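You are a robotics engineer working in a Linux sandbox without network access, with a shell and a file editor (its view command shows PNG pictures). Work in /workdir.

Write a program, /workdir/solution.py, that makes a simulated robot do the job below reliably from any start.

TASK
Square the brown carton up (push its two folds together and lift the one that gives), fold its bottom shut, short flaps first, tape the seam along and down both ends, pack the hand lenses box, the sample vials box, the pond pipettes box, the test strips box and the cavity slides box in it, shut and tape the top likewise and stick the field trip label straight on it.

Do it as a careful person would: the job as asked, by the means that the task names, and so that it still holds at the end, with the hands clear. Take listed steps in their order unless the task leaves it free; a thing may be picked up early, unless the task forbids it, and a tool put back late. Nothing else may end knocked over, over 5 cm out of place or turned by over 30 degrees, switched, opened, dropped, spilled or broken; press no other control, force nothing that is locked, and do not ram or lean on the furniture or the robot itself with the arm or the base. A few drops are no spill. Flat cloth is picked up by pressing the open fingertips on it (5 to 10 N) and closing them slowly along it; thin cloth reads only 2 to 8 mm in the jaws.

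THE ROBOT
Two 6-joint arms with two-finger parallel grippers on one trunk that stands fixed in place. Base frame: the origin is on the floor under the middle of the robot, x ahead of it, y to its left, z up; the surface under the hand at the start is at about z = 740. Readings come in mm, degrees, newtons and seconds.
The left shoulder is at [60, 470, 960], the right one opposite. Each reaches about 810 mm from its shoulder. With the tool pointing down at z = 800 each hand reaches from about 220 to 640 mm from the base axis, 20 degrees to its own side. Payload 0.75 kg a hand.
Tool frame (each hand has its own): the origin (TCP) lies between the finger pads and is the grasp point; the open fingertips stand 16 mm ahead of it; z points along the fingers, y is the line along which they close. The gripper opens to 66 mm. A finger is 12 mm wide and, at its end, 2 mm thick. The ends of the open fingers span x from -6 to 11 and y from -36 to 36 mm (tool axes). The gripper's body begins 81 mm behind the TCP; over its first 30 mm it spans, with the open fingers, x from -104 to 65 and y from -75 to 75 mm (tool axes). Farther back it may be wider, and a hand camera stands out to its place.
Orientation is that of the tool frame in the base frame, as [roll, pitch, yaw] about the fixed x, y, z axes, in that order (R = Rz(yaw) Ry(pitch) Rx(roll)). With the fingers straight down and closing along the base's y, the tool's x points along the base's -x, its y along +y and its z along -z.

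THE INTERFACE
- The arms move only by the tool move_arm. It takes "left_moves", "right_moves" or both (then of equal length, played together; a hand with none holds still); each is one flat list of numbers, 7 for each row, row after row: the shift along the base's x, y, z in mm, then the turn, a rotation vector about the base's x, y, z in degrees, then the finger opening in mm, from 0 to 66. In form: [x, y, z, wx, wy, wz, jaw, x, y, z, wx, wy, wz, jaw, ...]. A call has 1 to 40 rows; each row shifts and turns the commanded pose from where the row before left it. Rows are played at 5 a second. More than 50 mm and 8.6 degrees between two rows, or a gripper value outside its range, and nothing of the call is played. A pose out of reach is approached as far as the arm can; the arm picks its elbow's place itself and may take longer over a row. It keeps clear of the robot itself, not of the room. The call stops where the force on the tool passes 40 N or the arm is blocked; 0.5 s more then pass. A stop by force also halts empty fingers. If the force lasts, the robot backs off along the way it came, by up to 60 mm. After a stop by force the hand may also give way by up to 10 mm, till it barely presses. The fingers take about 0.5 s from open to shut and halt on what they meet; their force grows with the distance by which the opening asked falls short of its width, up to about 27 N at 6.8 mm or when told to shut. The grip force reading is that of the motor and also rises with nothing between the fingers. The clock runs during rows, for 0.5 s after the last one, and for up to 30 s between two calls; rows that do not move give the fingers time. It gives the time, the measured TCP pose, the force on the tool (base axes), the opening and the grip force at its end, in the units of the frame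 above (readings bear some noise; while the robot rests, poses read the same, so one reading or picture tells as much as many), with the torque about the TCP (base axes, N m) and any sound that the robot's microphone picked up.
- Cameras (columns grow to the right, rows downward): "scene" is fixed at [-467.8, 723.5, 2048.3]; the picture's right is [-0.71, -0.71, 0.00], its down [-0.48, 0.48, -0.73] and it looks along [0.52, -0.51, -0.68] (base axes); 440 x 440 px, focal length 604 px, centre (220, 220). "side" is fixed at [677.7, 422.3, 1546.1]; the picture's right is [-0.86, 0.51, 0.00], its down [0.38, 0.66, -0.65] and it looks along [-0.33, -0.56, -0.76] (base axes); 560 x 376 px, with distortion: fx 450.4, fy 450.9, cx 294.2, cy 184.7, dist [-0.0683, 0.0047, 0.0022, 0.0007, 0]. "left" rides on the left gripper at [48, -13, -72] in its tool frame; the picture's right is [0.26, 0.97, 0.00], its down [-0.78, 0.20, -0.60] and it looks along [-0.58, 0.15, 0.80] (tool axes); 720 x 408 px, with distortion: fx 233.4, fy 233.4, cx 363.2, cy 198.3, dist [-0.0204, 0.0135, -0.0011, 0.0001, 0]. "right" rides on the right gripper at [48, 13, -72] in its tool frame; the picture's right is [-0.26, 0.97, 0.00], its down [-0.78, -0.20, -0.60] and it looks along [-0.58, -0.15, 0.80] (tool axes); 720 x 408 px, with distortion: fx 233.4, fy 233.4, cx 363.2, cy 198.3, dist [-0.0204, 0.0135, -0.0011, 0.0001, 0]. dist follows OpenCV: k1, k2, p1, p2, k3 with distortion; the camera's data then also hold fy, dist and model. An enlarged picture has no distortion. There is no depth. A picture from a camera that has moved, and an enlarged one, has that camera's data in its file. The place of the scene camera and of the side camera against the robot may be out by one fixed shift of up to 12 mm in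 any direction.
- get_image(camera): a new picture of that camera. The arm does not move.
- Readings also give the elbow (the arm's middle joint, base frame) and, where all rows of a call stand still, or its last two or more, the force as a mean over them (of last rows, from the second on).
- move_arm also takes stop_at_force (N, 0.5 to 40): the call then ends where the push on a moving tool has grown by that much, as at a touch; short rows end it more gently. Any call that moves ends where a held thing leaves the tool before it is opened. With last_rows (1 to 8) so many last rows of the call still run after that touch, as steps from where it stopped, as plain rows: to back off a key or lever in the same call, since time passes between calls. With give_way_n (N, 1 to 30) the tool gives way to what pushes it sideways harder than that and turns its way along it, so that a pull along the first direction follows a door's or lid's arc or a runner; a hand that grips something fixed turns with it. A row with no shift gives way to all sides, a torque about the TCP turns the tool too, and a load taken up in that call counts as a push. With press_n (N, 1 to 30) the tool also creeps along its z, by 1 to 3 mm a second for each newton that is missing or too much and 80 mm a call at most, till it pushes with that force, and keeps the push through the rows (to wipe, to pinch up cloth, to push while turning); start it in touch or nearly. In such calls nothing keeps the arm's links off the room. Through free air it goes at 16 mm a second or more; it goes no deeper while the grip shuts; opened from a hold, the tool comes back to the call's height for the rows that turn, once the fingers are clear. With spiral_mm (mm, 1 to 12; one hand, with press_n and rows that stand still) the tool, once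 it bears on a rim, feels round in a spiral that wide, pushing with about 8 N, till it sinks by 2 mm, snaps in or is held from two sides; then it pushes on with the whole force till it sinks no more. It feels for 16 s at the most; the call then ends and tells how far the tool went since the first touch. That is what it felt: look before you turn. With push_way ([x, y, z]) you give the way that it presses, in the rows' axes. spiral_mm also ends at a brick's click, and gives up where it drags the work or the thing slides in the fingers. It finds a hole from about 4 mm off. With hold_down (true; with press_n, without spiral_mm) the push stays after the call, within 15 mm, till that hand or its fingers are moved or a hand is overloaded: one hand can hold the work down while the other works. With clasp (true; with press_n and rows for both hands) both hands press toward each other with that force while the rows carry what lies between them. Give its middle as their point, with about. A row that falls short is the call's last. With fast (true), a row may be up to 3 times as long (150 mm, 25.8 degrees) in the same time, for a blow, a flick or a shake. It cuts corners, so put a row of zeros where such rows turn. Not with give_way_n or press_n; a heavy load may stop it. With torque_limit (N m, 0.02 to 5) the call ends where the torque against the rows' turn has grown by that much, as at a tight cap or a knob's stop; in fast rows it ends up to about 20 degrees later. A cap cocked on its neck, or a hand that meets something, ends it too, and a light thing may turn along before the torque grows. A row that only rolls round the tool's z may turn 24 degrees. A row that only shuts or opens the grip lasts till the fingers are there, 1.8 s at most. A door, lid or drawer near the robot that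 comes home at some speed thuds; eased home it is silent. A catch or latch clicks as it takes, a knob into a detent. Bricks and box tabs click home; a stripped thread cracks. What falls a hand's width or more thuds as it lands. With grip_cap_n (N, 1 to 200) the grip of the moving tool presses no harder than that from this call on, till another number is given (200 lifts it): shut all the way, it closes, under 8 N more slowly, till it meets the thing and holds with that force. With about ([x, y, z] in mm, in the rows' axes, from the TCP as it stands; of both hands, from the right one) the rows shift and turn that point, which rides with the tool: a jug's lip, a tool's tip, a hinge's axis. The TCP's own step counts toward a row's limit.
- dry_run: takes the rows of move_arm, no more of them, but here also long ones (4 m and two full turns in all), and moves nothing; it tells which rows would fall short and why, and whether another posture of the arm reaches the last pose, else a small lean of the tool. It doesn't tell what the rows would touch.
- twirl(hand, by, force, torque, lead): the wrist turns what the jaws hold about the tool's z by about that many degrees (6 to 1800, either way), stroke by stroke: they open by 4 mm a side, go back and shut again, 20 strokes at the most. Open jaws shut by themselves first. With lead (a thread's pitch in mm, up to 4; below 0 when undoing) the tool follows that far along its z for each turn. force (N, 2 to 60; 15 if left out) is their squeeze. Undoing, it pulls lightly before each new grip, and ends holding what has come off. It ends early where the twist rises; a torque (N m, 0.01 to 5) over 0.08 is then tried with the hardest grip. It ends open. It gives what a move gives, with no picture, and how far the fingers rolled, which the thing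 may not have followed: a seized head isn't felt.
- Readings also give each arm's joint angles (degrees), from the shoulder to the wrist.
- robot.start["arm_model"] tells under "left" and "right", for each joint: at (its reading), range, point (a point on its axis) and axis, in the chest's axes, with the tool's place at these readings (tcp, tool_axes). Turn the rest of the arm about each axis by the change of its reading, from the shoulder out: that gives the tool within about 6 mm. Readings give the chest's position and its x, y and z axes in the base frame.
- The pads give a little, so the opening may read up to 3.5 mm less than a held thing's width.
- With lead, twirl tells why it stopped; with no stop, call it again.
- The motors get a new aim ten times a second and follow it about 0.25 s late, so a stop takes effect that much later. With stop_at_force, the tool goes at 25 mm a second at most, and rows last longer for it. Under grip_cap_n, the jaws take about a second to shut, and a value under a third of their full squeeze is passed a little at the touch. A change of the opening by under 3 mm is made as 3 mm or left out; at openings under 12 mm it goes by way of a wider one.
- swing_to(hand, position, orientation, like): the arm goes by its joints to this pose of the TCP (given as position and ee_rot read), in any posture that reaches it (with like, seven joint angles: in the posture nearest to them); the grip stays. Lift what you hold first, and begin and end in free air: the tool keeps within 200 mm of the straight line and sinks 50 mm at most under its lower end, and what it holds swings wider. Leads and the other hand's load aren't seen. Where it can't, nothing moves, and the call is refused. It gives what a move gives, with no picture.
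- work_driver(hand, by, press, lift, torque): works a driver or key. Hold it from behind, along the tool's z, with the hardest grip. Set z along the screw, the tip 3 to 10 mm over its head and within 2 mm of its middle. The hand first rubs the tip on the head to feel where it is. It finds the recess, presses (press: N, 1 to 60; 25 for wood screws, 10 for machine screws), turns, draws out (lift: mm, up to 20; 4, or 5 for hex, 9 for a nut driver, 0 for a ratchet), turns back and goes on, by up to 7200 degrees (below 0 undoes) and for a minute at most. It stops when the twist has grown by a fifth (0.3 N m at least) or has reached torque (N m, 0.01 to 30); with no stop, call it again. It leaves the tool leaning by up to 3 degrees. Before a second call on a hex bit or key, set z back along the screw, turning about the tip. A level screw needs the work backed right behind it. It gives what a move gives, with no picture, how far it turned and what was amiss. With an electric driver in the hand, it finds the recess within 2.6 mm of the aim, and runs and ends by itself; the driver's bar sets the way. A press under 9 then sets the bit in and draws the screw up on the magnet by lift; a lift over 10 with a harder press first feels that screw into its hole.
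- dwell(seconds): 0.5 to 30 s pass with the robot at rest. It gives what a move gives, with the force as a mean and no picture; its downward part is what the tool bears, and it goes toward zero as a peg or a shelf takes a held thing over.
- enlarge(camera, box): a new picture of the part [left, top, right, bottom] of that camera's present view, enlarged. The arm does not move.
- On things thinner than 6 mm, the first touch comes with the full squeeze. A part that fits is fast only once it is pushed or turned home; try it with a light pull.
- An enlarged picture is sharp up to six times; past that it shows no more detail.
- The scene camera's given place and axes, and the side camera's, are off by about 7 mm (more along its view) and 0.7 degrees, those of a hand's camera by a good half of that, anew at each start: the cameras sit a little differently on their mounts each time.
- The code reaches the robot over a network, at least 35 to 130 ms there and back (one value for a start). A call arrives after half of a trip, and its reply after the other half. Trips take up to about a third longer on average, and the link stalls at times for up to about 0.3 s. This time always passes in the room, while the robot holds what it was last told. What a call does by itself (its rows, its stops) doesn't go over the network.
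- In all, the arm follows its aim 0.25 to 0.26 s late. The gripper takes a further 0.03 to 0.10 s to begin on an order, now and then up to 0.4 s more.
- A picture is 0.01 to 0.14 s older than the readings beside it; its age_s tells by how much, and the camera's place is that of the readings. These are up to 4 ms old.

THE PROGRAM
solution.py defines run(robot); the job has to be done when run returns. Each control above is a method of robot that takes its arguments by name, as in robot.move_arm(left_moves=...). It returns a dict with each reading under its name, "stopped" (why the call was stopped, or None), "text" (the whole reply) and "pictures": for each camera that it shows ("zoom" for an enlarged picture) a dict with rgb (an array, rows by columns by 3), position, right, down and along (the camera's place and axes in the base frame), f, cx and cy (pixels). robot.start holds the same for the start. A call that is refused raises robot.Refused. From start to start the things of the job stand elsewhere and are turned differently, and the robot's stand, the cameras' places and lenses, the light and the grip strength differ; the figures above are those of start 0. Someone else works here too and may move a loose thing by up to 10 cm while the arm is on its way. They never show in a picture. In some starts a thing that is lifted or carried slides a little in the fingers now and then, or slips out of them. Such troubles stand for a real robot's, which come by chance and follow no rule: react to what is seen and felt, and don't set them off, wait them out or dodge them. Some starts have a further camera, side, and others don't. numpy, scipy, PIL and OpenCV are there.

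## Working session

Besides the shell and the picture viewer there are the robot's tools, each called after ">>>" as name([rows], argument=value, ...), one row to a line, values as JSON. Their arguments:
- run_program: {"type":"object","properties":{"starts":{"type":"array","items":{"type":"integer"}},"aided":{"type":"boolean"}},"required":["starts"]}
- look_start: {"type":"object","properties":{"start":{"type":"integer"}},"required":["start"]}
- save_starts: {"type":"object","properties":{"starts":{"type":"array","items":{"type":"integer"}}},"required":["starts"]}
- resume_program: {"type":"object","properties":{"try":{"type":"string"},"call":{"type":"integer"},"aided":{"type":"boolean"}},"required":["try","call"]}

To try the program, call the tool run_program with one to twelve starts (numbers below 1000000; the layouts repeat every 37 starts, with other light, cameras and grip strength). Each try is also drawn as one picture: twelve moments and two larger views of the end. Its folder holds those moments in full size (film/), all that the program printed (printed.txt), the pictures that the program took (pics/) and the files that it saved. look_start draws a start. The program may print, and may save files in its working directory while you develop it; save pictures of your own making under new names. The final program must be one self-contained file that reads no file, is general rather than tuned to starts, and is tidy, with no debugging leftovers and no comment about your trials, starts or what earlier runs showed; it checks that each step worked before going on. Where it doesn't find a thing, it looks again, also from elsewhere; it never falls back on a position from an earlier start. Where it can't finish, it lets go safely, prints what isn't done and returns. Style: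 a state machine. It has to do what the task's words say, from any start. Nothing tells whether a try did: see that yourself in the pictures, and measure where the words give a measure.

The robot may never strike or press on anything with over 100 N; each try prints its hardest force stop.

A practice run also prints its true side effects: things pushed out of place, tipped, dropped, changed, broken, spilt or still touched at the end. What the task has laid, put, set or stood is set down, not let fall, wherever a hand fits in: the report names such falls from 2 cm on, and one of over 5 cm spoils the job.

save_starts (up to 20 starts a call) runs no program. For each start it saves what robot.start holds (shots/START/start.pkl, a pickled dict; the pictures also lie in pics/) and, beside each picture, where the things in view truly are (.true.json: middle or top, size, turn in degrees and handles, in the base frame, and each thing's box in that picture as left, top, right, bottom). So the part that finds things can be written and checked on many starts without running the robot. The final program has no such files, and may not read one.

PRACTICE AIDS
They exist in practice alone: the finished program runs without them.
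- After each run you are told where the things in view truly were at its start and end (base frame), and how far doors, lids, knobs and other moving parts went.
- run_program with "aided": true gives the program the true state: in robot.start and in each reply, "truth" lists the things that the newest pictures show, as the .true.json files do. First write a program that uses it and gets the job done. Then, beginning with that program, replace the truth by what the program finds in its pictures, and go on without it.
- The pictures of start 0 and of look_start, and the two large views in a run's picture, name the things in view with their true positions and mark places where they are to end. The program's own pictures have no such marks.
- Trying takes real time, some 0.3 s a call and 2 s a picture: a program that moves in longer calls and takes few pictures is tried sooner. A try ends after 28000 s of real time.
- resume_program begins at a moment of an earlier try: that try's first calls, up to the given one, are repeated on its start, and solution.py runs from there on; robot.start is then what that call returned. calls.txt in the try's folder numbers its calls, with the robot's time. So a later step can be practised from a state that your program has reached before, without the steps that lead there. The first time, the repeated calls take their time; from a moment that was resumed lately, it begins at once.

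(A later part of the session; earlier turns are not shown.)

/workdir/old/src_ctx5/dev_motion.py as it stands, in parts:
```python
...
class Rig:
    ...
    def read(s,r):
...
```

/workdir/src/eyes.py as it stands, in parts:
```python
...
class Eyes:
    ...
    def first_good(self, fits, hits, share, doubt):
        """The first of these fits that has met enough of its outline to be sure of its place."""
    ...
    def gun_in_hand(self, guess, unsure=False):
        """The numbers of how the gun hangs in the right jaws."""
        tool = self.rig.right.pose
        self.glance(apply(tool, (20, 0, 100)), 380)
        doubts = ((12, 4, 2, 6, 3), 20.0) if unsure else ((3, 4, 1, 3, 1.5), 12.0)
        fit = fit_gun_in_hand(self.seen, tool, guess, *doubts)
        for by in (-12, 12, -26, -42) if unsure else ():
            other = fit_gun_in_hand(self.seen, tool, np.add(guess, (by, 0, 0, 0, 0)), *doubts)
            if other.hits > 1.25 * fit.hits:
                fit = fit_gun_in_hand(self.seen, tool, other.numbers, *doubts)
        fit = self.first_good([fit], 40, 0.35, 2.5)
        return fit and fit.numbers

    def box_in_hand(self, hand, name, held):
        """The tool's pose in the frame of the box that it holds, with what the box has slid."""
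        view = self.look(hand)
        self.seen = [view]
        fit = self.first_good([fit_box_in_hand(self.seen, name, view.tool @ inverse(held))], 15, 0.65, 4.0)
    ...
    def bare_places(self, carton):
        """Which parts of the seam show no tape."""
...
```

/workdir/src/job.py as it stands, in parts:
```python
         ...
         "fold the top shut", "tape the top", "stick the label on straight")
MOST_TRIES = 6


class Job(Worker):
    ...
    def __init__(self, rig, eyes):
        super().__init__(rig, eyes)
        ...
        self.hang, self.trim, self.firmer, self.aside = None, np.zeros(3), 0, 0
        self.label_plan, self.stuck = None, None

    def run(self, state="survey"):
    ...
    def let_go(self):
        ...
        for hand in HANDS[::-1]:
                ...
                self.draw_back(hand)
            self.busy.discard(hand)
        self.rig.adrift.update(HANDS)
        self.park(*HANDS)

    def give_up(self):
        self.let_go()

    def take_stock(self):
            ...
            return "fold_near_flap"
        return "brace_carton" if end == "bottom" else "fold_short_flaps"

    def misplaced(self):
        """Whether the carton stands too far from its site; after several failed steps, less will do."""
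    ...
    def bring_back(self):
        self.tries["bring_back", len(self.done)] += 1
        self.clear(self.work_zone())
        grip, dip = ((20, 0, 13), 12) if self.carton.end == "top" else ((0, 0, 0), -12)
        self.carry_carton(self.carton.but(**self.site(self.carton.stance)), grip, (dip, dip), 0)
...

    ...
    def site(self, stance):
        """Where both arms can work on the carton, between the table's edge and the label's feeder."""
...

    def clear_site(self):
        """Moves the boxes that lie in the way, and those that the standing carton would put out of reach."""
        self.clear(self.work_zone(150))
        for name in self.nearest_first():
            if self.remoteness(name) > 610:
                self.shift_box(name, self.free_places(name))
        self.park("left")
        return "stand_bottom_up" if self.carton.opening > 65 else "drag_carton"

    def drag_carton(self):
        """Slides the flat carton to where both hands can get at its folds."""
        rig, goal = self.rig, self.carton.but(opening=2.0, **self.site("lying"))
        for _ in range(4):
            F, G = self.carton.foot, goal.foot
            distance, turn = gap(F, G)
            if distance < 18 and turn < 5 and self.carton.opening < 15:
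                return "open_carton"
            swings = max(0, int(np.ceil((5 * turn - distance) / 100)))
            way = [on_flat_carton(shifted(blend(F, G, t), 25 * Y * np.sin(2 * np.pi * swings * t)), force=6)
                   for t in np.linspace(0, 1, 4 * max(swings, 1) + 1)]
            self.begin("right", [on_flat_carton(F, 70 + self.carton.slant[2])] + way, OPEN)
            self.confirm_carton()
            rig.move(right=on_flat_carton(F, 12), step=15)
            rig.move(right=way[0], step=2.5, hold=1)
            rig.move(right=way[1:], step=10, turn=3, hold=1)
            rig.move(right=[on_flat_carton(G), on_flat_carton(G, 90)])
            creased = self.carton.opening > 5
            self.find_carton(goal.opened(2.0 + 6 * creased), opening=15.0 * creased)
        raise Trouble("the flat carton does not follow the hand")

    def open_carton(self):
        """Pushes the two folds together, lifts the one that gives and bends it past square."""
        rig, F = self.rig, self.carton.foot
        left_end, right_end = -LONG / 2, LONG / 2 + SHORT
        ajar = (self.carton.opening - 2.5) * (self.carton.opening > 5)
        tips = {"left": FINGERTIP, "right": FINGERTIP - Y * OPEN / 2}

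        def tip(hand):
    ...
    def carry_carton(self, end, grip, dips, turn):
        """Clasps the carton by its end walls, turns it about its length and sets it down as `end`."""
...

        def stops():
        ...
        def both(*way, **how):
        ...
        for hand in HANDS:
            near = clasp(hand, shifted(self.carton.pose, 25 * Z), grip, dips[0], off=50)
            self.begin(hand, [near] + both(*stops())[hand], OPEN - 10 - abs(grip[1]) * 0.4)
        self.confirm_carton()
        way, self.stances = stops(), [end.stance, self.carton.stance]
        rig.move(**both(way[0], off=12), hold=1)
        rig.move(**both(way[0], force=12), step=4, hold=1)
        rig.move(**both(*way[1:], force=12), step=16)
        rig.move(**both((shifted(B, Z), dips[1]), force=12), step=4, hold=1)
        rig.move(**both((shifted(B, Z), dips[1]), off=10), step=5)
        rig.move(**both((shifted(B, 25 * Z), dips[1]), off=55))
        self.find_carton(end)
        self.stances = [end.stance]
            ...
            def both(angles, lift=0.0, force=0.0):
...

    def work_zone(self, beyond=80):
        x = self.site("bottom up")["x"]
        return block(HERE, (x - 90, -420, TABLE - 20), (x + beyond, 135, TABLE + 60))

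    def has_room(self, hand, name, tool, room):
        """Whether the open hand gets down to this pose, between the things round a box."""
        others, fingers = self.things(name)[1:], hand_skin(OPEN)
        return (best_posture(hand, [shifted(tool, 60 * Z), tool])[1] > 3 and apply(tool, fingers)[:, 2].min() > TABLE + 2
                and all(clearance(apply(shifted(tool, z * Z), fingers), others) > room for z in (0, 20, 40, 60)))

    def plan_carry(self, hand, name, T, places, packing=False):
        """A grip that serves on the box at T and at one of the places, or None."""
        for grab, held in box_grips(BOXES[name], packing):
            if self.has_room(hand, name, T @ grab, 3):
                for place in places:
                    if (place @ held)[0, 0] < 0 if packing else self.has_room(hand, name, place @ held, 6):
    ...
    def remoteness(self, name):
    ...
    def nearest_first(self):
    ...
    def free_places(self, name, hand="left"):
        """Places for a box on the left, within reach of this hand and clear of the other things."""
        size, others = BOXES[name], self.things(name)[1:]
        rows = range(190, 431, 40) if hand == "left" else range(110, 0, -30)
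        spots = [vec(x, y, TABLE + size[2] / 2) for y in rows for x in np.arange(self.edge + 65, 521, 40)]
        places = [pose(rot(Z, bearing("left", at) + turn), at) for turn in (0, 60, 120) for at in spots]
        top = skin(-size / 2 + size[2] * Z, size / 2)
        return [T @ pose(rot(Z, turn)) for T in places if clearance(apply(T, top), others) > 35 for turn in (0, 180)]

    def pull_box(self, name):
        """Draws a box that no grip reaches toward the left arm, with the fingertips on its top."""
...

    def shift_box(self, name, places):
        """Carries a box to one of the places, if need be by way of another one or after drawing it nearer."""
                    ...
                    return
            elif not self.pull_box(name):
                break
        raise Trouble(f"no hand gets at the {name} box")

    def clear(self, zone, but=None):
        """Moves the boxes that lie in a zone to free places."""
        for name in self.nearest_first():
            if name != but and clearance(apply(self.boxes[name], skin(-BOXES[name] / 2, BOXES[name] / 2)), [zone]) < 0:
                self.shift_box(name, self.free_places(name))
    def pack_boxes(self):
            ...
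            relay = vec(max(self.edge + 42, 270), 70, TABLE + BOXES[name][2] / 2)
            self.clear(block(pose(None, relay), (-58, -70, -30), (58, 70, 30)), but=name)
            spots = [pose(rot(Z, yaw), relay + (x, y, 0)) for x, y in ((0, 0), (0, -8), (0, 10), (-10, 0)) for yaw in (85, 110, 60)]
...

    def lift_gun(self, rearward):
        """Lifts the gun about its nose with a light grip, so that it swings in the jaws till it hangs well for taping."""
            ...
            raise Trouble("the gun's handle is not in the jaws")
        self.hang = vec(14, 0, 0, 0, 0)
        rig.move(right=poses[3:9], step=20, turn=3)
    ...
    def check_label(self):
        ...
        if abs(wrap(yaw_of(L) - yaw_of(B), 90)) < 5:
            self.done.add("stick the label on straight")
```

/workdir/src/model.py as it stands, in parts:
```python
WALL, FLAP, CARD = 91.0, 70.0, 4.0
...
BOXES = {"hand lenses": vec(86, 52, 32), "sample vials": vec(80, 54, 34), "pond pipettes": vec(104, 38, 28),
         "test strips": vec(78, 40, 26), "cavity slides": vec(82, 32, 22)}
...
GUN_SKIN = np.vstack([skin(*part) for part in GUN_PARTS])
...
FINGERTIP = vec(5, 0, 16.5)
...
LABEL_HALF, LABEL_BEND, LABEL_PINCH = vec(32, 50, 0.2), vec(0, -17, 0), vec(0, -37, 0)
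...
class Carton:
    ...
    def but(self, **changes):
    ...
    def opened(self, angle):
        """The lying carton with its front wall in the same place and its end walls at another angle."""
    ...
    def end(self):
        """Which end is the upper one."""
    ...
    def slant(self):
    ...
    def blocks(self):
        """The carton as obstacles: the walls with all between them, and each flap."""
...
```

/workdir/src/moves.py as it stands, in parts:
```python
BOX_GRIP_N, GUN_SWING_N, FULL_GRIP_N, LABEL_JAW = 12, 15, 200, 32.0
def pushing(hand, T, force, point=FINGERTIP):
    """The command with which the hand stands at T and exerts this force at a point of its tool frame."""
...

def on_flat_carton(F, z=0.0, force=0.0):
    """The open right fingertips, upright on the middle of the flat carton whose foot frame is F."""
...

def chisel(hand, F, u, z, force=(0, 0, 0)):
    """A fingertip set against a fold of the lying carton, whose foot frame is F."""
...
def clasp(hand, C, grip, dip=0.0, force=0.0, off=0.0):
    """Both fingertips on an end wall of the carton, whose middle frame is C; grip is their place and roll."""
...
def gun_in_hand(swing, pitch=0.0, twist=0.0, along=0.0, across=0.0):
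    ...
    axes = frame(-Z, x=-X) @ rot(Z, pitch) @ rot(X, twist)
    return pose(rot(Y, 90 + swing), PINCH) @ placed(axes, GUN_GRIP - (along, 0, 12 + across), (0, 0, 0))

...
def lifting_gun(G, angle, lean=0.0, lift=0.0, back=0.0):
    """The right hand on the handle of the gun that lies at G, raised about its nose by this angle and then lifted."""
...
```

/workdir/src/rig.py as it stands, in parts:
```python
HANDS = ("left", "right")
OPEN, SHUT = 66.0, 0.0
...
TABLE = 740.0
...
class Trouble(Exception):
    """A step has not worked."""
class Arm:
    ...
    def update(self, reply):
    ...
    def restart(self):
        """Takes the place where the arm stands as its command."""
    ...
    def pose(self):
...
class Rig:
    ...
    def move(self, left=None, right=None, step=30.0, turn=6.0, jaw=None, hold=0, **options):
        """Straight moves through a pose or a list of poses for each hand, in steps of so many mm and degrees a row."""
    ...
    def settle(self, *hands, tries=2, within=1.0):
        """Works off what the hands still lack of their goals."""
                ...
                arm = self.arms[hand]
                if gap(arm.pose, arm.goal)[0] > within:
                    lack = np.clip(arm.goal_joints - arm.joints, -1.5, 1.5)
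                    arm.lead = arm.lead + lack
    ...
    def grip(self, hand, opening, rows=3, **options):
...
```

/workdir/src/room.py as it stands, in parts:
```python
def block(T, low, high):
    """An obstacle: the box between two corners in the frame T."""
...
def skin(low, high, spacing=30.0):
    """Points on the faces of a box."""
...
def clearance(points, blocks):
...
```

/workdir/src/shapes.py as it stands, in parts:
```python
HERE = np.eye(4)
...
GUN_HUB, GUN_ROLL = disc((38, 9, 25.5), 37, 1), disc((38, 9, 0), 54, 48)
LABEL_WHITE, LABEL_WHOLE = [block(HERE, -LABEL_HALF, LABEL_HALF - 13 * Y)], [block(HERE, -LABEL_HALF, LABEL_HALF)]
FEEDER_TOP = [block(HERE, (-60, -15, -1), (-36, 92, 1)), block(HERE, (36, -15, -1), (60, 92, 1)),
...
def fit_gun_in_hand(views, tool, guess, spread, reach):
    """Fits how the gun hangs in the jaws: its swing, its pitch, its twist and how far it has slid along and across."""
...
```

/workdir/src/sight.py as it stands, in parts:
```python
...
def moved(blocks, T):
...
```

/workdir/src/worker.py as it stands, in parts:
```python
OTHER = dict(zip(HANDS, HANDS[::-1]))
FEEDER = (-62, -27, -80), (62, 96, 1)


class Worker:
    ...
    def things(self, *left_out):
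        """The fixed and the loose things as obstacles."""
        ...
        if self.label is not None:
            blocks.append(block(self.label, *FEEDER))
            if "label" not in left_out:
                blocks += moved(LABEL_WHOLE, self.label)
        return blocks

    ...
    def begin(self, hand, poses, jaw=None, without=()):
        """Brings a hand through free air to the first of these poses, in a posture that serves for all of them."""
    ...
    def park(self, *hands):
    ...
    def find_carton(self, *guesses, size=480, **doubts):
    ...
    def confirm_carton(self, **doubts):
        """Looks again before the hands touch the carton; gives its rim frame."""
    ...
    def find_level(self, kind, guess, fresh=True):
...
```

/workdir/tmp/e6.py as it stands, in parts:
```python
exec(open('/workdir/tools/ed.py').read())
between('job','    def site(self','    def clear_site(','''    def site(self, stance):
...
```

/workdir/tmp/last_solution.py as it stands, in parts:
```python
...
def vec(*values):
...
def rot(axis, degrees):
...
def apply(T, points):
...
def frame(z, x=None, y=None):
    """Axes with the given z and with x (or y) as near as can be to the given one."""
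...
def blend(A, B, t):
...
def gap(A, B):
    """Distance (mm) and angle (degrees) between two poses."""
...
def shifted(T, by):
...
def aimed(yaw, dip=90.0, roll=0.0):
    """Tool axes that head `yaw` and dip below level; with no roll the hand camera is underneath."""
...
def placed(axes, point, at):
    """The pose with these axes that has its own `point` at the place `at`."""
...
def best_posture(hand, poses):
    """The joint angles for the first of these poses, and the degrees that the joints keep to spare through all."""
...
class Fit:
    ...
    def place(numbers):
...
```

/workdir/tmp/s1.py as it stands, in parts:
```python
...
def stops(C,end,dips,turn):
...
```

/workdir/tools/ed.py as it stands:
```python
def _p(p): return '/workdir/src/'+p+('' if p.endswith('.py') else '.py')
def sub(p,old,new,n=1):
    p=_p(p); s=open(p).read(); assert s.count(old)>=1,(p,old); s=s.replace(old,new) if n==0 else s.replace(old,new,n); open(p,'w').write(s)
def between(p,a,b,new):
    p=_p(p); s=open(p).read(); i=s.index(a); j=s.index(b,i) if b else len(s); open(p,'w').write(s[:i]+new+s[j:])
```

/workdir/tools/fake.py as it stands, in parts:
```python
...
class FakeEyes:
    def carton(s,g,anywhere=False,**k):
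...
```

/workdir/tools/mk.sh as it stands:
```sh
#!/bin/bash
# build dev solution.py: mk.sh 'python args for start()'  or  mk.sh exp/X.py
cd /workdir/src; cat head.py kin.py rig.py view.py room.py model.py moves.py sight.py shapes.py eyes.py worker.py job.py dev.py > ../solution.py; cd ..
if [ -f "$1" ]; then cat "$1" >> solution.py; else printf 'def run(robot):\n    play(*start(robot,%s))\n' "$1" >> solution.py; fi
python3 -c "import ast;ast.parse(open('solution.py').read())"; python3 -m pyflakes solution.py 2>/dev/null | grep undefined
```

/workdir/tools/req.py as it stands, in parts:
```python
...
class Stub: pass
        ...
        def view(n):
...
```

>>> resume_program(try="119_start7", call=223, aided=true)

```text
start 7: the program ran to its end; ended at 326 s after 24 calls; force stops 1, the hardest at 54 N; side effects: none; picture: runs/121_start7/film.png
truly, at the start (base frame, mm): brown carton middle [408.0, -100.0, 743.0], turned -104.0 degrees; hand lenses box middle [546.0, 43.0, 756.0], turned -86.0 degrees; brown carton inside top [370.0, -91.0, 815.0], turned -104.0 degrees; sample vials box middle [409.0, 133.0, 757.0], turned -12.0 degrees; pond pipettes box middle [219.0, 67.0, 755.0], turned -99.0 degrees; test strips box middle [285.0, 196.0, 753.0], turned 101.0 degrees; cavity slides box middle [420.0, 255.0, 751.0], turned -62.0 degrees; field trip label middle [632.0, 59.0, 815.0], turned -104.0 degrees; brown carton left bottom flap middle [342.0, -48.0, 750.0], turned to 0.0 degrees (shut 90.0, open 0.0); brown carton front bottom flap middle [329.0, -81.0, 743.0], turned to 0.0 degrees (shut 90.0, open 0.0); brown carton back bottom flap middle [296.0, -217.0, 752.0], turned to 0.0 degrees (shut 90.0, open 0.0); brown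 carton left wall middle [417.0, -66.0, 750.0], turned to 2.0 degrees (shut 90.0, open 0.0); brown carton back wall middle [375.0, -236.0, 752.0], turned to 178.0 degrees (shut 90.0, open 0.0); brown carton right bottom flap middle [291.0, -252.0, 746.0], turned to -0.0 degrees (shut 90.0, open 0.0); brown carton right wall middle [366.0, -270.0, 746.0], turned to 2.0 degrees (shut 90.0, open 0.0); brown carton left top flap middle [492.0, -85.0, 750.0], turned to 0.0 degrees (shut 90.0, open 0.0)
truly, at the end (base frame, mm): brown carton middle [355.0, -124.0, 743.0], turned -94.0 degrees; hand lenses box middle [519.0, 307.0, 756.0], turned 160.0 degrees; brown carton inside top [316.0, -121.0, 815.0], turned -94.0 degrees; sample vials box middle [518.0, 188.0, 757.0], turned 148.0 degrees; pond pipettes box middle [279.0, 351.0, 754.0], turned 151.0 degrees; test strips box middle [285.0, 196.0, 753.0], turned 101.0 degrees; cavity slides box middle [420.0, 255.0, 751.0], turned -62.0 degrees; field trip label middle [633.0, 60.0, 815.0], turned -104.0 degrees; brown carton back wall middle [353.0, -156.0, 883.0], turned to 103.2 degrees (shut 90.0, open 0.0); brown carton left wall middle [362.0, -34.0, 814.0], turned to 76.8 degrees (shut 90.0, open 0.0); brown carton left bottom flap middle [285.0, -28.0, 814.0], turned to 0.0 degrees (shut 90.0, open 0.0); brown carton back bottom flap middle [272.0, -150.0, 883.0], turned to 0.0 degrees (shut 90.0, open 0.0); brown carton right wall middle [346.0, -247.0, 813.0], turned to 76.8 degrees (shut 90.0, open 0.0); brown carton back top flap middle [434.0, -162.0, 883.0], turned to 0.0 degrees (shut 90.0, open 0.0); brown carton right bottom flap middle [269.0, -241.0, 813.0], turned to -0.0 degrees (shut 90.0,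 open 0.0); brown carton left top flap middle [439.0, -40.0, 814.0], turned to 0.0 degrees (shut 90.0, open 0.0)
truly, parts that move: brown carton left bottom flap turns from 90 (shut) to 0 (open) degrees: 0 at the start, 0 to 0 on the way, 0 at the end; brown carton front bottom flap turns from 90 (shut) to 0 (open) degrees: 0 at the start, 0 to 0.1 on the way, 0.1 at the end; brown carton back bottom flap turns from 90 (shut) to 0 (open) degrees: 0 at the start, 0 to 0 on the way, 0 at the end; brown carton left wall turns from 90 (shut) to 0 (open) degrees: 2 at the start, 2 to 135 on the way, 76.8 at the end; brown carton back wall turns from 90 (shut) to 0 (open) degrees: 178 at the start, 45 to 178 on the way, 103.2 at the end; brown carton right bottom flap turns from 90 (shut) to 0 (open) degrees: -0 at the start, -0 to -0 on the way, -0 at the end; brown carton right wall turns from 90 (shut) to 0 (open) degrees: 2 at the start, 2 to 135 on the way, 76.8 at the end; brown carton left top flap turns from 90 (shut) to 0 (open) degrees: 0 at the start, 0 to 0 on the way, 0 at the end
```

```bash
cd /workdir && sed 's/  */ /g; s/\[ /[/g' runs/121_start7/log.txt | cut -c1-200
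```

```text
== open_carton 223 t0
224 t294 l p[337.3 6.3 797.2] e[-0.4 1.6 -2.3] F[-5. 6. 4.] w0.0 
225 t297 r p[326.1 -364.9 818.1] e[0.2 0.1 -0.3] F[7. -1. -6.] w66.0 
 C #229 LRscsi 387 0.97 d0.7 ly [352.7 -195. -91.8 2. ] [0 0 0 0] | err [1.8 -1.3 0. 0. ] [0 0 0 0] 
230 t299 l p[338. 4.9 762. ] e[-1. 0.9 -0.5] F[-5. 6. 4.] w0.0 r p[324.1 -365.4 779.5] e[-3.2 0.4 -2. ] F[-3. -1. 5.] w66.0 
231 t301 l p[338.7 4.3 756.2] e[2.6 -3.6 9.9] F[-5. 10. 18.] w0.0 r p[324.6 -366.4 773.3] e[-0.8 -0.3 1.9] F[-6. -3. 17.] w64.6 
232 t303 l p[338.6 -2.3 756.6] e[-0.1 1.7 -1.2] F[-4. 8. 6.] w0.0 r p[325.6 -357.9 781.5] e[-1.9 -0.2 -0.3] F[-4. -1. 3.] w66.0 
233 t304 l p[337.9 -5. 756.9] e[-0.8 -1. -0.9] F[-3. 5. 5.] w0.0 r p[327.6 -357.8 781.6] e[0.1 -0.1 -0.2] F[-5. 0. 3.] w66.0 
234 t304 l p[338. -5. 757.] e[-0.7 -1. -0.8] F[-4. 6. 4.] w0.0 
235 t307 l p[335.4 -11.3 756.9] e[5.8 8.4 -4.9] F[-4. 10. 5.] w0.0 r p[328.8 -352. 781.8] e[3.1 -7.5 -0.9] F[-2. -7. 2.] w66.0 
236 t308 r p[330.5 -350. 801.9] e[5.7 -8.9 -0.2] F[2. -7. -6.] w66.0 
 span 349.02 348.64237 t311 l p[337.9 -11.8 757.7] e[29.7 26.5 -13.7] F[3. 15. -3.] w0.0 r p[328.4 -347.6 811.5] e[8.6 -19.4 -1.7] F[-2. -17. -4.] w66.0 
238 t313 r p[328.5 -332.3 850.5] e[9. -17.2 1.2] F[-2. -15. -1.] w66.0 
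 13.05 3.27 4.36
239 t316 l p[339.2 -9.8 756.9] e[18.5 17.5 -9. ] F[3. 8. -3.] w0.0 r p[329.3 -224.1 918. ] e[7.5 -9.5 -1.5] F[-8. -14. 10.] w66.0 
240 t317 r p[329.7 -224.2 917.2] e[7.4 -5.1 7.2] F[-8. -11. 20.] w64.9 
241 t319 l p[343.3 110.3 885.1] e[1. 0.3 -2.7] F[7. -5. -6.] w0.0 
242 t322 r p[337.1 -119. 877.5] e[3.5 3.1 7.7] F[-8. -9. 16.] w65.0 
243 t326 r p[331. -266.9 984.9] e[0.5 -0.7 0.2] F[-0. 1. -6.] w66.0 
 C #247 LRscsi 387 0.84 d0.8 ly [354.3 -139. -93.4 76.6] [0 0 0 0] | err [1. -0.8 0.7 -0.2] [0 0 0 0] 
== stand_bottom_up 247 t0
```

```bash
cd /workdir && grep -n "def fit_gun_in_hand" -A14 src/shapes.py; grep -n "def best_posture" -A22 src/kin.py; grep -n "def aimed" -A6 src/kin.py; grep -n "def bearing" -A4 src/*.py; cat tmp/g4.py | head -20; cat tools/fakes.sh
```

```text
131:def fit_gun_in_hand(views, tool, guess, spread, reach):
132-    """Fits how the gun hangs in the jaws: its swing, its pitch, its twist and how far it has slid along and across."""
133-    def shape(numbers):
134-        G = tool @ gun_in_hand(*numbers)
135-        red, roll, plate = (moved(blocks, G) for blocks in (GUN_HANDLE + GUN_HUB, GUN_ROLL, GUN_PLATE))
136-        return [("red", red, roll + plate), ("tape", roll, red[:2] + plate)]
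137-
138-    return Fit(views, shape, guess, spread, reach, 4.0)
139-
140-
141-def fit_box_in_hand(views, name, T):
142-    """Fits how far a held box has tipped and slid in the jaws from the pose T."""
143-    def shape(numbers):
144-        place = T @ pose(rot(Y, numbers[0]), numbers[1:])
145-        return [(name, *(moved(blocks, place) for blocks in box_looks(name)))]
154:def best_posture(hand, poses):
155-    """The joint angles for the first of these poses, and the degrees that the joints keep to spare through all."""
156-    fine = poses[:1] + [blend(A, B, t) for A, B in zip(poses, poses[1:]) for t in (0.5, 1.0)]
157-    found = postures(hand, poses[0])
158-    track = follow(hand, fine, found[0]) if found else None
159-    return (found[0], min(map(joint_margin, track))) if track else (None, -np.inf)
160-
161-
162-def sag(hand, q):
163-    """How far each joint hangs below its command under the arm's own weight (degrees)."""
164-    T, elbow, wrist = forward(hand, q)
165-    s, top = SIDE[hand], SHOULDER[hand]
166-    across, forearm = rot(Z, s * q[0])[:, 1], unit(wrist - elbow)
167-    masses = [(0.8, top + 0.7 * (elbow - top)), (0.73, elbow + 187 * forearm), (0.67, wrist + 82 * T[:3, 2])]
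168-
169-    def torque(axis, point, first):
170-        return sum(axis @ np.cross(at - point, -0.00981 * mass * Z) for mass, at in masses[first:])
171-
172-    pitch = rot(forearm, s * q[3]) @ across
173-    return vec(0, 0.13 * torque(across, top, 0), 0.14 * torque(across, elbow, 1),
174-               0.7 * torque(s * forearm, wrist, 2), 0.2 * torque(pitch, wrist, 2), 0)
175-
176-
123:def aimed(yaw, dip=90.0, roll=0.0):
124-    """Tool axes that head `yaw` and dip below level; with no roll the hand camera is underneath."""
125-    return frame(heading(yaw, dip), x=-heading(yaw, dip - 90)) @ rot(Z, roll)
126-
127-
128-def placed(axes, point, at):
129-    """The pose with these axes that has its own `point` at the place `at`."""
src/kin.py:137:def bearing(hand, point):
src/kin.py-138-    """The heading from a shoulder to a point."""
src/kin.py-139-    x, y = point[:2] - SHOULDER[hand][:2]
src/kin.py-140-    return np.degrees(np.arctan2(y, x))
src/kin.py-141-
import glob,re
for f in sorted(glob.glob('/workdir/runs/1[01]*_start*/log.txt')):
    out=[]
    for l in open(f):
        if l.startswith('== fetch_gun') and out: print(f.split('/')[3],*out); out=[]
        m=re.search(r'hang #\d+ \S+ \d+ \S+ \S+ \[([^\]]*)\]',l)
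        if m:
            a=[float(x) for x in m[1].split()]; out.append('%4.0f/%2.0f/%2.0f'%(a[0],a[3],a[4]) if len(a)==5 else '')
    if out: print(f.split('/')[3],*out)
#!/bin/bash
cd /workdir; A=(${@:-$(seq 0 36)}); n=$((${#A[@]}/2))
(python3 tools/fake.py ${A[@]:0:$n} > tmp/f1.txt 2>&1 & python3 tools/fake.py ${A[@]:$n} > tmp/f2.txt 2>&1; wait); cat tmp/f1.txt tmp/f2.txt | grep -E "^[0-9 ]|Error" | cut -c1-170; cat tmp/f1.txt tmp/f2.txt | grep -c "job is done"
```

```bash
cd /workdir && python3 tmp/g4.py | cut -c1-150 | tail -45
```

```text
101_start3  -25/-2/-2  -25/-3/-2  -24/-4/-2  -24/-4/-2
101_start3  -29/ 1/ 2  -29/-2/ 3  -28/-4/ 3  -28/-4/ 3
101_start3  -32/-1/ 2  -31/-3/ 5  -31/-5/ 6  -31/-6/ 6
101_start3    5/ 5/ 5    8/ 4/ 5   13/ 7/ 4   10/ 2/ 4   10/ 2/ 4   11/ 5/ 4
101_start3    9/ 4/ 5   14/ 3/ 6   12/ 2/ 5   12/ 3/ 5   13/ 0/ 5
101_start3    9/ 4/ 5   14/ 2/ 6   14/ 2/ 6   13/ 2/ 7   22/ 3/ 5
101_start5   10/ 3/-0   10/ 3/-0   11/ 2/-0   23/ 1/-2   24/-0/-2   23/ 2/-2   24/ 2/-1
102_start3   14/ 2/ 7   14/ 2/ 6   15/ 0/ 6
103_start3   13/ 2/ 6   13/ 2/ 6   14/ 1/ 6
105_start3   14/ 1/ 6   14/ 2/ 6   15/ 1/ 6
106_start16    8/ 6/ 5   27/ 3/ 6   28/ 3/ 6   28/ 2/ 6   32/ 3/ 6   36/ 2/ 5   36/ 2/ 5
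107_start16   23/ 2/ 6   23/ 2/ 6   24/ 4/ 5   24/ 4/ 5
108_start13   22/ 2/ 5   22/ 2/ 5   28/ 6/ 6   28/ 7/ 5   29/ 4/ 5
108_start13   21/ 6/ 4   21/ 6/ 4   21/ 6/ 4   22/ 6/ 5   23/ 3/ 4
108_start24   18/11/ 1   18/11/ 1   18/11/ 1   18/14/ 1   17/12/ 0
108_start24   21/ 5/ 4   22/ 5/ 4   22/ 4/ 4   22/ 6/ 5   20/ 6/ 4
108_start27   25/ 6/ 1   25/ 6/ 2   24/ 7/-1   24/ 9/-1   24/10/ 1
108_start27   28/ 6/ 2   28/ 7/ 2   27/ 8/ 1   28/ 9/ 1   29/ 9/ 2
108_start27   25/ 7/ 0   25/ 7/-0   24/ 8/-1   25/ 9/-2   27/ 9/-0
108_start27   25/ 6/-1   25/ 7/-1   24/ 7/-2   26/ 8/-2   24/10/ 0
108_start42   24/ 4/ 4   25/ 4/ 5   24/ 5/ 3   25/ 6/ 3   24/ 5/ 3
108_start42   26/ 7/ 4   27/ 6/ 4   27/ 8/ 2   27/ 9/ 2   26/ 9/ 2
113_start24   17/12/ 0
114_start24   17/12/ 0
116_start0   25/ 7/-1   26/ 7/-1   26/ 8/ 0   26/10/ 0   25/ 8/ 1
116_start0   22/ 7/-1   22/ 7/-1   23/ 8/ 0   24/11/-0   23/ 9/ 0
116_start2   25/ 5/ 5   25/ 5/ 5   24/ 5/ 3   24/ 7/ 3   23/ 5/ 3
116_start2   26/ 5/ 4   26/ 5/ 4   26/ 6/ 3   27/ 8/ 3
116_start2   27/ 4/ 5   27/ 4/ 6   26/ 6/ 4   28/ 6/ 4
116_start2   26/ 4/ 4   26/ 4/ 5   25/ 6/ 3   26/ 8/ 3   26/ 5/ 4
116_start31   21/ 4/ 3   22/ 5/ 4   22/ 4/ 6   22/ 6/ 6   21/ 4/ 4
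116_start31   23/ 3/ 4   23/ 3/ 4   23/ 4/ 7   24/ 4/ 7   24/ 3/ 4
116_start35   22/11/-3   23/11/-3   22/11/-4   23/13/-2   23/14/-0
116_start35   22/11/-3   22/11/-3   18/12/-1   20/13/-2   22/12/-0
116_start35   21/10/-4   21/10/-4   18/11/-2   18/12/-2   21/12/-1
116_start35   21/10/-4   21/11/-5   18/10/-4   21/12/-4   24/12/-3
116_start35   24/10/-2   25/10/-2   24/ 9/-1   25/11/-1   26/11/ 0
119_start1   21/11/ 2   21/10/ 2   24/13/ 2   23/15/ 3   25/14/ 3
119_start4   24/ 6/ 3   24/ 6/ 3   25/ 9/ 5   26/10/ 5   24/ 9/ 4
119_start6   27/ 5/ 5   27/ 5/ 6   30/11/ 3   30/12/ 4   30/11/ 5
119_start7   19/ 7/-2   19/ 7/-2   19/ 6/-1   18/ 8/-1   19/ 8/-1
119_start7   20/ 6/-0   20/ 6/-0   21/ 6/ 0   22/ 8/ 1   22/ 6/ 1
119_start9   23/ 7/ 5   23/ 7/ 5   24/ 7/ 5   23/ 7/ 5   22/ 7/ 5
119_start9   25/ 2/ 5   25/ 2/ 6   26/ 4/ 6   26/ 4/ 6   26/ 4/ 6
119_start9   22/ 5/ 6   23/ 6/ 6   23/ 5/ 7   24/ 6/ 7   24/ 4/ 6
```

```bash
cd /workdir && cat > tmp/e1.py <<'E'
exec(open('/workdir/tools/ed.py').read())
# gun in hand
sub('eyes','''        doubts = ((12, 4, 2, 6, 3), 20.0) if unsure else ((3, 4, 1, 3, 1.5), 12.0)
        fit = fit_gun_in_hand(self.seen, tool, guess, *doubts)
        for by in (-12, 12, -26, -42) if unsure else ():
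            other = fit_gun_in_hand(self.seen, tool, np.add(guess, (by, 0, 0, 0, 0)), *doubts)
            if other.hits > 1.25 * fit.hits:
                fit = fit_gun_in_hand(self.seen, tool, other.numbers, *doubts)
        fit = self.first_good([fit], 40, 0.35, 2.5)
''','''        doubts = ((12, 4, 2, 6, 3), 20.0) if unsure else ((3, 4, 1, 3, 1.5), 12.0)

        def best(cameras):
            views = [view for view in self.seen if view.hand in cameras]
            fit = fit_gun_in_hand(views, tool, guess, *doubts)
            for by in (-12, 12, -26, -42) if unsure else ():
                other = fit_gun_in_hand(views, tool, np.add(guess, (by, 0, 0, 0, 0)), *doubts)
                if other.hits > 1.25 * fit.hits:
                    fit = fit_gun_in_hand(views, tool, other.numbers, *doubts)
            return fit

        fit = self.first_good(map(best, (["right", None], ["right"])), 40, 0.35, 2.5)
''')
sub('moves','12 + across','7 + across')
# settle
sub('rig','''                if gap(arm.pose, arm.goal)[0] > within:
''','''                distance = gap(arm.pose, arm.goal)[0]
                if distance > 20:
                    arm.restart()
                    raise Trouble(f"something holds the {hand} hand up")
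                if distance > within:
''')
sub('worker','''            blocks.append(block(self.label, *FEEDER))
            if "label" not in left_out:
                blocks += moved(LABEL_WHOLE, self.label)
''','''            blocks.append(block(self.label, *FEEDER))
            if "label" not in left_out:
                blocks += [block(self.label, *part) for part in ROUND_FEEDER]
''')
sub('worker','FEEDER = (-62, -27, -80), (62, 96, 1)\n','FEEDER = (-62, -27, -80), (62, 96, 1)\nROUND_FEEDER = [((-68, -36, -80), (68, 96, 6)), ((-36, -55, -4), (36, 0, 4))]\n')
sub('shapes','LABEL_WHITE, LABEL_WHOLE = [block(HERE, -LABEL_HALF, LABEL_HALF - 13 * Y)], [block(HERE, -LABEL_HALF, LABEL_HALF)]','LABEL_WHITE = [block(HERE, -LABEL_HALF, LABEL_HALF - 13 * Y)]')
# let go
sub('job','''            self.busy.discard(hand)
        self.rig.adrift.update(HANDS)
''','''            self.busy.discard(hand)
            if hand == "right":
                with contextlib.suppress(Trouble):
                    self.park(hand)
        self.rig.adrift.update(HANDS)
''')
sub('job','''        self.park(*HANDS)
        self.stances, flaps, end''','''        if self.stances[:2] == ["upright", "bottom up"] and self.carton.stance == "upright":
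            unturned = self.carton.but(stance="bottom up")
            self.carton = self.carton if "the seam" in self.eyes.bare_places(unturned) else unturned
        self.park(*HANDS)
        self.stances, flaps, end''')
sub('job','''        self.clear(self.work_zone())
        grip, dip''','''        self.make_room()
        grip, dip''')
between('job','    def clear_site(self):','    def open_carton(self):','''    def clear_site(self):
        """Moves what lies in the way, and the boxes that the standing carton would put out of reach."""
        self.make_room(150)
        for name in self.nearest_first():
            if self.remoteness(name) > FARTHEST_BOX:
                self.shift_box(name, self.free_places(name), near_will_do=True)
        self.park("left")
        return "stand_bottom_up" if self.carton.opening > 65 else "drag_carton"

    def drag_carton(self):
        """Slides the flat carton to where both hands can get at its folds: with both, if the left one reaches it."""
        rig, goal = self.rig, self.carton.but(opening=2.0, **self.site("lying"))
        for _ in range(4):
            distance, turn = gap(self.carton.foot, goal.foot)
            if distance < 18 and turn < 5 and self.carton.opening < 15:
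                return "open_carton"
            feet, places = [blend(self.carton.foot, goal.foot, t) for t in np.linspace(0, 1, 5)], {"left": -60, "right": 195}
            if self.carton.opening > 15 or best_posture("left", [on_flat_carton("left", F, -60) for F in feet])[1] < 8:
                places = {"right": 82}

            def touching(feet, z=0.0, force=0.0):
                return {hand: [on_flat_carton(hand, F, u, z, force) for F in feet] for hand, u in places.items()}

            for hand in places:
                way = touching(feet[:1], 70 + self.carton.slant[2])[hand] + touching(feet)[hand]
                self.begin(hand, way, OPEN if hand == "right" else SHUT)
            self.confirm_carton()
            rig.move(**touching(feet[:1], 12), step=15)
            rig.move(**touching(feet[:1], force=6), step=2.5, hold=1)
            rig.move(**touching(feet[1:], force=6), step=10, turn=3, hold=1)
            rig.move(**touching(feet[-1:]))
            rig.move(**touching(feet[-1:], 90))
            creased = self.carton.opening > 5
            self.find_carton(goal.opened(2.0 + 6 * creased), opening=15.0 * creased)
        raise Trouble("the flat carton does not follow the hands")

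''')
between('moves','def on_flat_carton','def chisel','''def on_flat_carton(hand, F, u, z=0.0, force=0.0):
    """The fingertips on the middle line of the flat carton whose foot frame is F; the right ones stand upright."""
    axes = frame(-Z, x=-Y) if hand == "right" else aimed(25, 46, 90)
    return pushing(hand, F @ placed(axes, FINGERTIP, (u, 0, 2 * CARD + 6.5 + z)), -force * Z)


''')
sub('job','''            near = clasp(hand, shifted(self.carton.pose, 25 * Z), grip, dips[0], off=50)
''','''            near = clasp(hand, shifted(self.carton.pose, 45 * Z), grip, dips[0], off=50)
''')
sub('job','''        way, self.stances = stops(), [end.stance, self.carton.stance]
        rig.move(**both(way[0], off=12), hold=1)
        rig.move(**both(way[0], force=12), step=4, hold=1)
''','''        way = stops()
        rig.move(**both((shifted(way[0][0], 20 * Z), dips[0]), off=20))
        rig.move(**both(way[0], off=12), hold=1)
        rig.move(**both(way[0], force=12), step=4, hold=1)
        self.stances = list(dict.fromkeys([end.stance, self.carton.stance] + ["lying"] * bool(turn)))
''')
sub('job','''        rig.move(**both((shifted(B, 25 * Z), dips[1]), off=55))
''','''        rig.move(**both((shifted(B, 20 * Z), dips[1]), off=20))
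        rig.move(**both((shifted(B, 45 * Z), dips[1]), off=55))
''')
sub('job','''        return "brace_carton"

    def brace''','''        return "take_stock" if "fold the bottom shut" in self.done else "brace_carton"

    def brace''')
sub('job','''        self.clear(self.work_zone())
        self.carry_carton(self.carton.but(**self.site("upright"))''','''        self.make_room()
        self.carry_carton(self.carton.but(**self.site("upright"))''')
between('job','    def work_zone','    def has_room','''    def work_zone(self, beyond=80):
        """Where the carton, and the hands that clasp it, come low over the table."""
        x = self.site("bottom up")["x"]
        return [block(HERE, (x - 90, -385, TABLE - 20), (x + beyond, 135, TABLE + 80)),
                block(HERE, (x - 45, -465, TABLE - 20), (x + 50, 165, TABLE + 80))]

    def make_room(self, beyond=80):
        """Takes the boxes and the gun out of the work zone."""
        zone = self.work_zone(beyond)
        self.clear(zone)
        aside = next(y for y in itertools.count(0, 5) if clearance(apply(self.gun, GUN_SKIN) - y * Y, zone) > -5)
        if aside:
            self.slide_gun(-(aside + 15) * Y)

''')
sub('job','''        size, others = BOXES[name], self.things(name)[1:]
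        rows''','''        size, others, zone = BOXES[name], self.things(name)[1:], self.work_zone()
        rows''')
sub('job','''        top = skin(-size / 2 + size[2] * Z, size / 2)
        return [T @ pose(rot(Z, turn)) for T in places if clearance(apply(T, top), others) > 35 for turn in (0, 180)]
''','''        top = skin(-size / 2 + size[2] * Z, size / 2)
        return [T @ pose(rot(Z, turn)) for T in places for turn in (0, 180)
                if clearance(apply(T, top), others) > 35 and (hand == "right" or clearance(apply(T, top), zone) > 6)]
''')
sub('job','''    def shift_box(self, name, places):''','''    def shift_box(self, name, places, near_will_do=False):''')
sub('job','''            elif not self.pull_box(name):
                break
''','''            elif near_will_do and self.remoteness(name) <= FARTHEST_BOX:
                return
            elif not self.pull_box(name):
                break
''')
sub('job','MOST_TRIES = 6\n','MOST_TRIES = 6\nFARTHEST_BOX = 610\n')
sub('job',"BOXES[name] / 2)), [zone]) < 0","BOXES[name] / 2)), zone) < 0")
sub('job',"self.clear(block(pose(None, relay), (-58, -70, -30), (58, 70, 30)), but=name)","self.clear([block(pose(None, relay), (-58, -70, -30), (58, 70, 30))], but=name)")
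# gun handle, slide
between('job','    def lift_gun(self, rearward):','        self.hang = vec(14','''    def take_handle(self, way, force):
        """Grips the handle of the lying gun; `way` gives the hand's poses from the gun's, the first three leading there."""
        rig = self.rig
        self.begin("right", way(self.gun), 45.0)
        self.gun = self.find_level("gun", self.gun)
        poses = way(self.gun)
        self.begin("right", poses, 45.0)
        rig.move(right=poses[1:3], step=20, hold=1)
        rig.settle("right", tries=1, within=2.0)
        if abs(rig.grip("right", SHUT, rows=6, grip_cap_n=force) - 22) > 3:
            raise Trouble("the gun's handle is not in the jaws")
        return poses

    def slide_gun(self, shift):
        """Slides the lying gun by its handle, and keeps count of how far it is from its place."""
        poses = self.take_handle(lambda G: [lifting_gun(shifted(G, share * shift), 0, lift=z)
                                            for share, z in ((0, 110), (0, 40), (0, 2), (1, 2), (1, 110))], FULL_GRIP_N)
        before, self.gun, self.gun_shift = self.gun, shifted(self.gun, shift), self.gun_shift + shift
        self.rig.move(right=poses[3], step=6, hold=1)
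        self.rig.grip("right", 45)
        self.rig.move(right=poses[4])
        self.gun = self.find_level("gun", self.gun)
        self.gun_shift += (self.gun - before)[:3, 3] - shift

    def lift_gun(self, rearward):
        """Lifts the gun about its nose with a light grip, so that it swings in the jaws till it hangs well for taping."""
        def way(G):
            G, back = G @ pose(None, -rearward * X), max(G[0, 3] - 370, 60)
            return [*(lifting_gun(G, 0, lift=z) for z in (110, 40, 2)), *(lifting_gun(G, a, a / 3) for a in range(10, 61, 10)),
                    lifting_gun(G, 60, 20, 32), *(lifting_gun(G, 60, lean, 110, back) for lean in (24, 32, 40, 48))]

        rig, poses = self.rig, self.take_handle(way, GUN_SWING_N)
''')
sub('job','''        self.label_plan, self.stuck = None, None
''','''        self.gun_shift, self.label_plan, self.stuck = np.zeros(3), None, None
''')
sub('job','''            self.done.add("stick the label on straight")
''','''            self.done.add("stick the label on straight")
        return "tidy_up"

    def tidy_up(self):
        """Slides the gun back to its place, if it had to make way."""
        if np.linalg.norm(self.gun_shift) > 20:
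            self.slide_gun(-self.gun_shift)
            self.park("right")
            return "tidy_up"
        return None
''')
E
python3 tmp/e1.py; grep -n "hand" src/view.py | head; grep -n "LABEL_WHOLE" src/*.py; tools/fakes.sh 1 4 7 24
```

```text
13:        self.hand = arm.hand if arm else None
21:        self.tool = forward(self.hand, self.read_joints + offsets)[0]
71:    """Rays of the same spots in pairs of hand pictures: the two views' numbers and the two rays."""
75:        own = [v.rgb.mean(2) for v in views if v.hand == view.hand]
102:        raise Trouble("the hand cameras show nothing to calibrate on")
115:            view.correct(rig.arms[view.hand].offsets, rig.arms[view.hand].mount)
7 pulled hand lenses [491.9  90.5]
4
```

```bash
cd /workdir && cat > tmp/e2.py <<'E'
exec(open('/workdir/tools/ed.py').read())
sub('job','''            self.park("right")
            return "tidy_up"
        return None
''','''            self.park("right")
        if np.linalg.norm(self.gun_shift) > 25:
            raise Trouble("the gun is not back in its place")
''')
E
python3 tmp/e2.py; tools/mk.sh "'119_start1',38,halt=2,peek=1,stop='fold_short_flaps'"
```

```text
(no output)
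```

>>> resume_program(try="119_start1", call=38, aided=true)

```text
start 1: the program ran to its end; ended at 218 s after 110 calls; force stops 0; side effects: none; picture: runs/122_start1/film.png
truly, at the start (base frame, mm): brown carton middle [360.0, -58.0, 743.0], turned -65.0 degrees; hand lenses box middle [466.0, 359.0, 756.0], turned -63.0 degrees; brown carton inside top [324.0, -74.0, 815.0], turned -65.0 degrees; sample vials box middle [312.0, 255.0, 757.0], turned -9.0 degrees; pond pipettes box middle [403.0, 153.0, 754.0], turned 16.0 degrees; test strips box middle [482.0, 235.0, 753.0], turned -13.0 degrees; cavity slides box middle [661.0, 203.0, 751.0], turned -179.0 degrees; field trip label middle [651.0, 80.0, 815.0], turned -100.0 degrees; brown carton left bottom flap middle [275.0, -58.0, 750.0], turned to 0.0 degrees (shut 90.0, open 0.0); brown carton front bottom flap middle [286.0, -92.0, 743.0], turned to 0.0 degrees (shut 90.0, open 0.0); brown carton left wall middle [345.0, -26.0, 750.0], turned to 2.0 degrees (shut 90.0, open 0.0); brown carton left top flap middle [415.0, 6.0, 750.0], turned to 0.0 degrees (shut 90.0, open 0.0); brown carton back bottom flap middle [344.0, -219.0, 752.0], turned to 0.0 degrees (shut 90.0, open 0.0); brown carton front top flap middle [434.0, -24.0, 743.0], turned to 0.0 degrees (shut 90.0, open 0.0); brown carton back wall middle [418.0, -185.0, 752.0], turned to 178.0 degrees (shut 90.0, open 0.0); brown carton back top flap middle [492.0, -151.0, 752.0], turned to 0.0 degrees (shut 90.0, open 0.0)
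truly, at the end (base frame, mm): brown carton middle [248.0, -151.0, 858.0], turned -89.0 degrees; hand lenses box middle [466.0, 359.0, 756.0], turned -63.0 degrees; brown carton inside top [319.0, -150.0, 898.0], turned -89.0 degrees; sample vials box middle [312.0, 255.0, 757.0], turned -9.0 degrees; pond pipettes box middle [324.0, 352.0, 754.0], turned 156.0 degrees; test strips box middle [482.0, 235.0, 753.0], turned -13.0 degrees; cavity slides box middle [581.0, 239.0, 751.0], turned -179.0 degrees; field trip label middle [651.0, 80.0, 815.0], turned -100.0 degrees; brown carton left wall middle [318.0, -51.0, 858.0], turned to 83.3 degrees (shut 90.0, open 0.0); brown carton left bottom flap middle [317.0, -66.0, 932.0], turned to 24.6 degrees (shut 90.0, open 0.0); brown carton front bottom flap middle [247.0, -151.0, 939.0], turned to -0.9 degrees (shut 90.0, open 0.0); brown carton back bottom flap middle [391.0, -165.0, 939.0], turned to 0.0 degrees (shut 90.0, open 0.0); brown carton left top flap middle [318.0, -51.0, 781.0], turned to 0.0 degrees (shut 90.0, open 0.0); brown carton right bottom flap middle [320.0, -265.0, 935.0], turned to -0.0 degrees (shut 90.0, open 0.0); brown carton back wall middle [391.0, -165.0, 858.0], turned to 96.7 degrees (shut 90.0, open 0.0); brown carton right wall middle [320.0, -265.0, 858.0], turned to 83.3 degrees (shut 90.0, open 0.0)
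truly, parts that move: brown carton left bottom flap turns from 90 (shut) to 0 (open) degrees: 0 at the start, -0.7 to 52.7 on the way, 24.6 at the end; brown carton front bottom flap turns from 90 (shut) to 0 (open) degrees: 0 at the start, -0.9 to 0.1 on the way, -0.9 at the end; brown carton left wall turns from 90 (shut) to 0 (open) degrees: 2 at the start, 2 to 135 on the way, 83.3 at the end; brown carton left top flap turns from 90 (shut) to 0 (open) degrees: 0 at the start, 0 to 0 on the way, 0 at the end; brown carton back bottom flap turns from 90 (shut) to 0 (open) degrees: 0 at the start, 0 to 0 on the way, 0 at the end; brown carton front top flap turns from 90 (shut) to 0 (open) degrees: 0 at the start, 0 to 1.2 on the way, 1.2 at the end; brown carton back wall turns from 90 (shut) to 0 (open) degrees: 178 at the start, 45 to 178 on the way, 96.7 at the end; brown carton back top flap turns from 90 (shut) to 0 (open) degrees: 0 at the start, 0 to 0.1 on the way, 0.1 at the end
```

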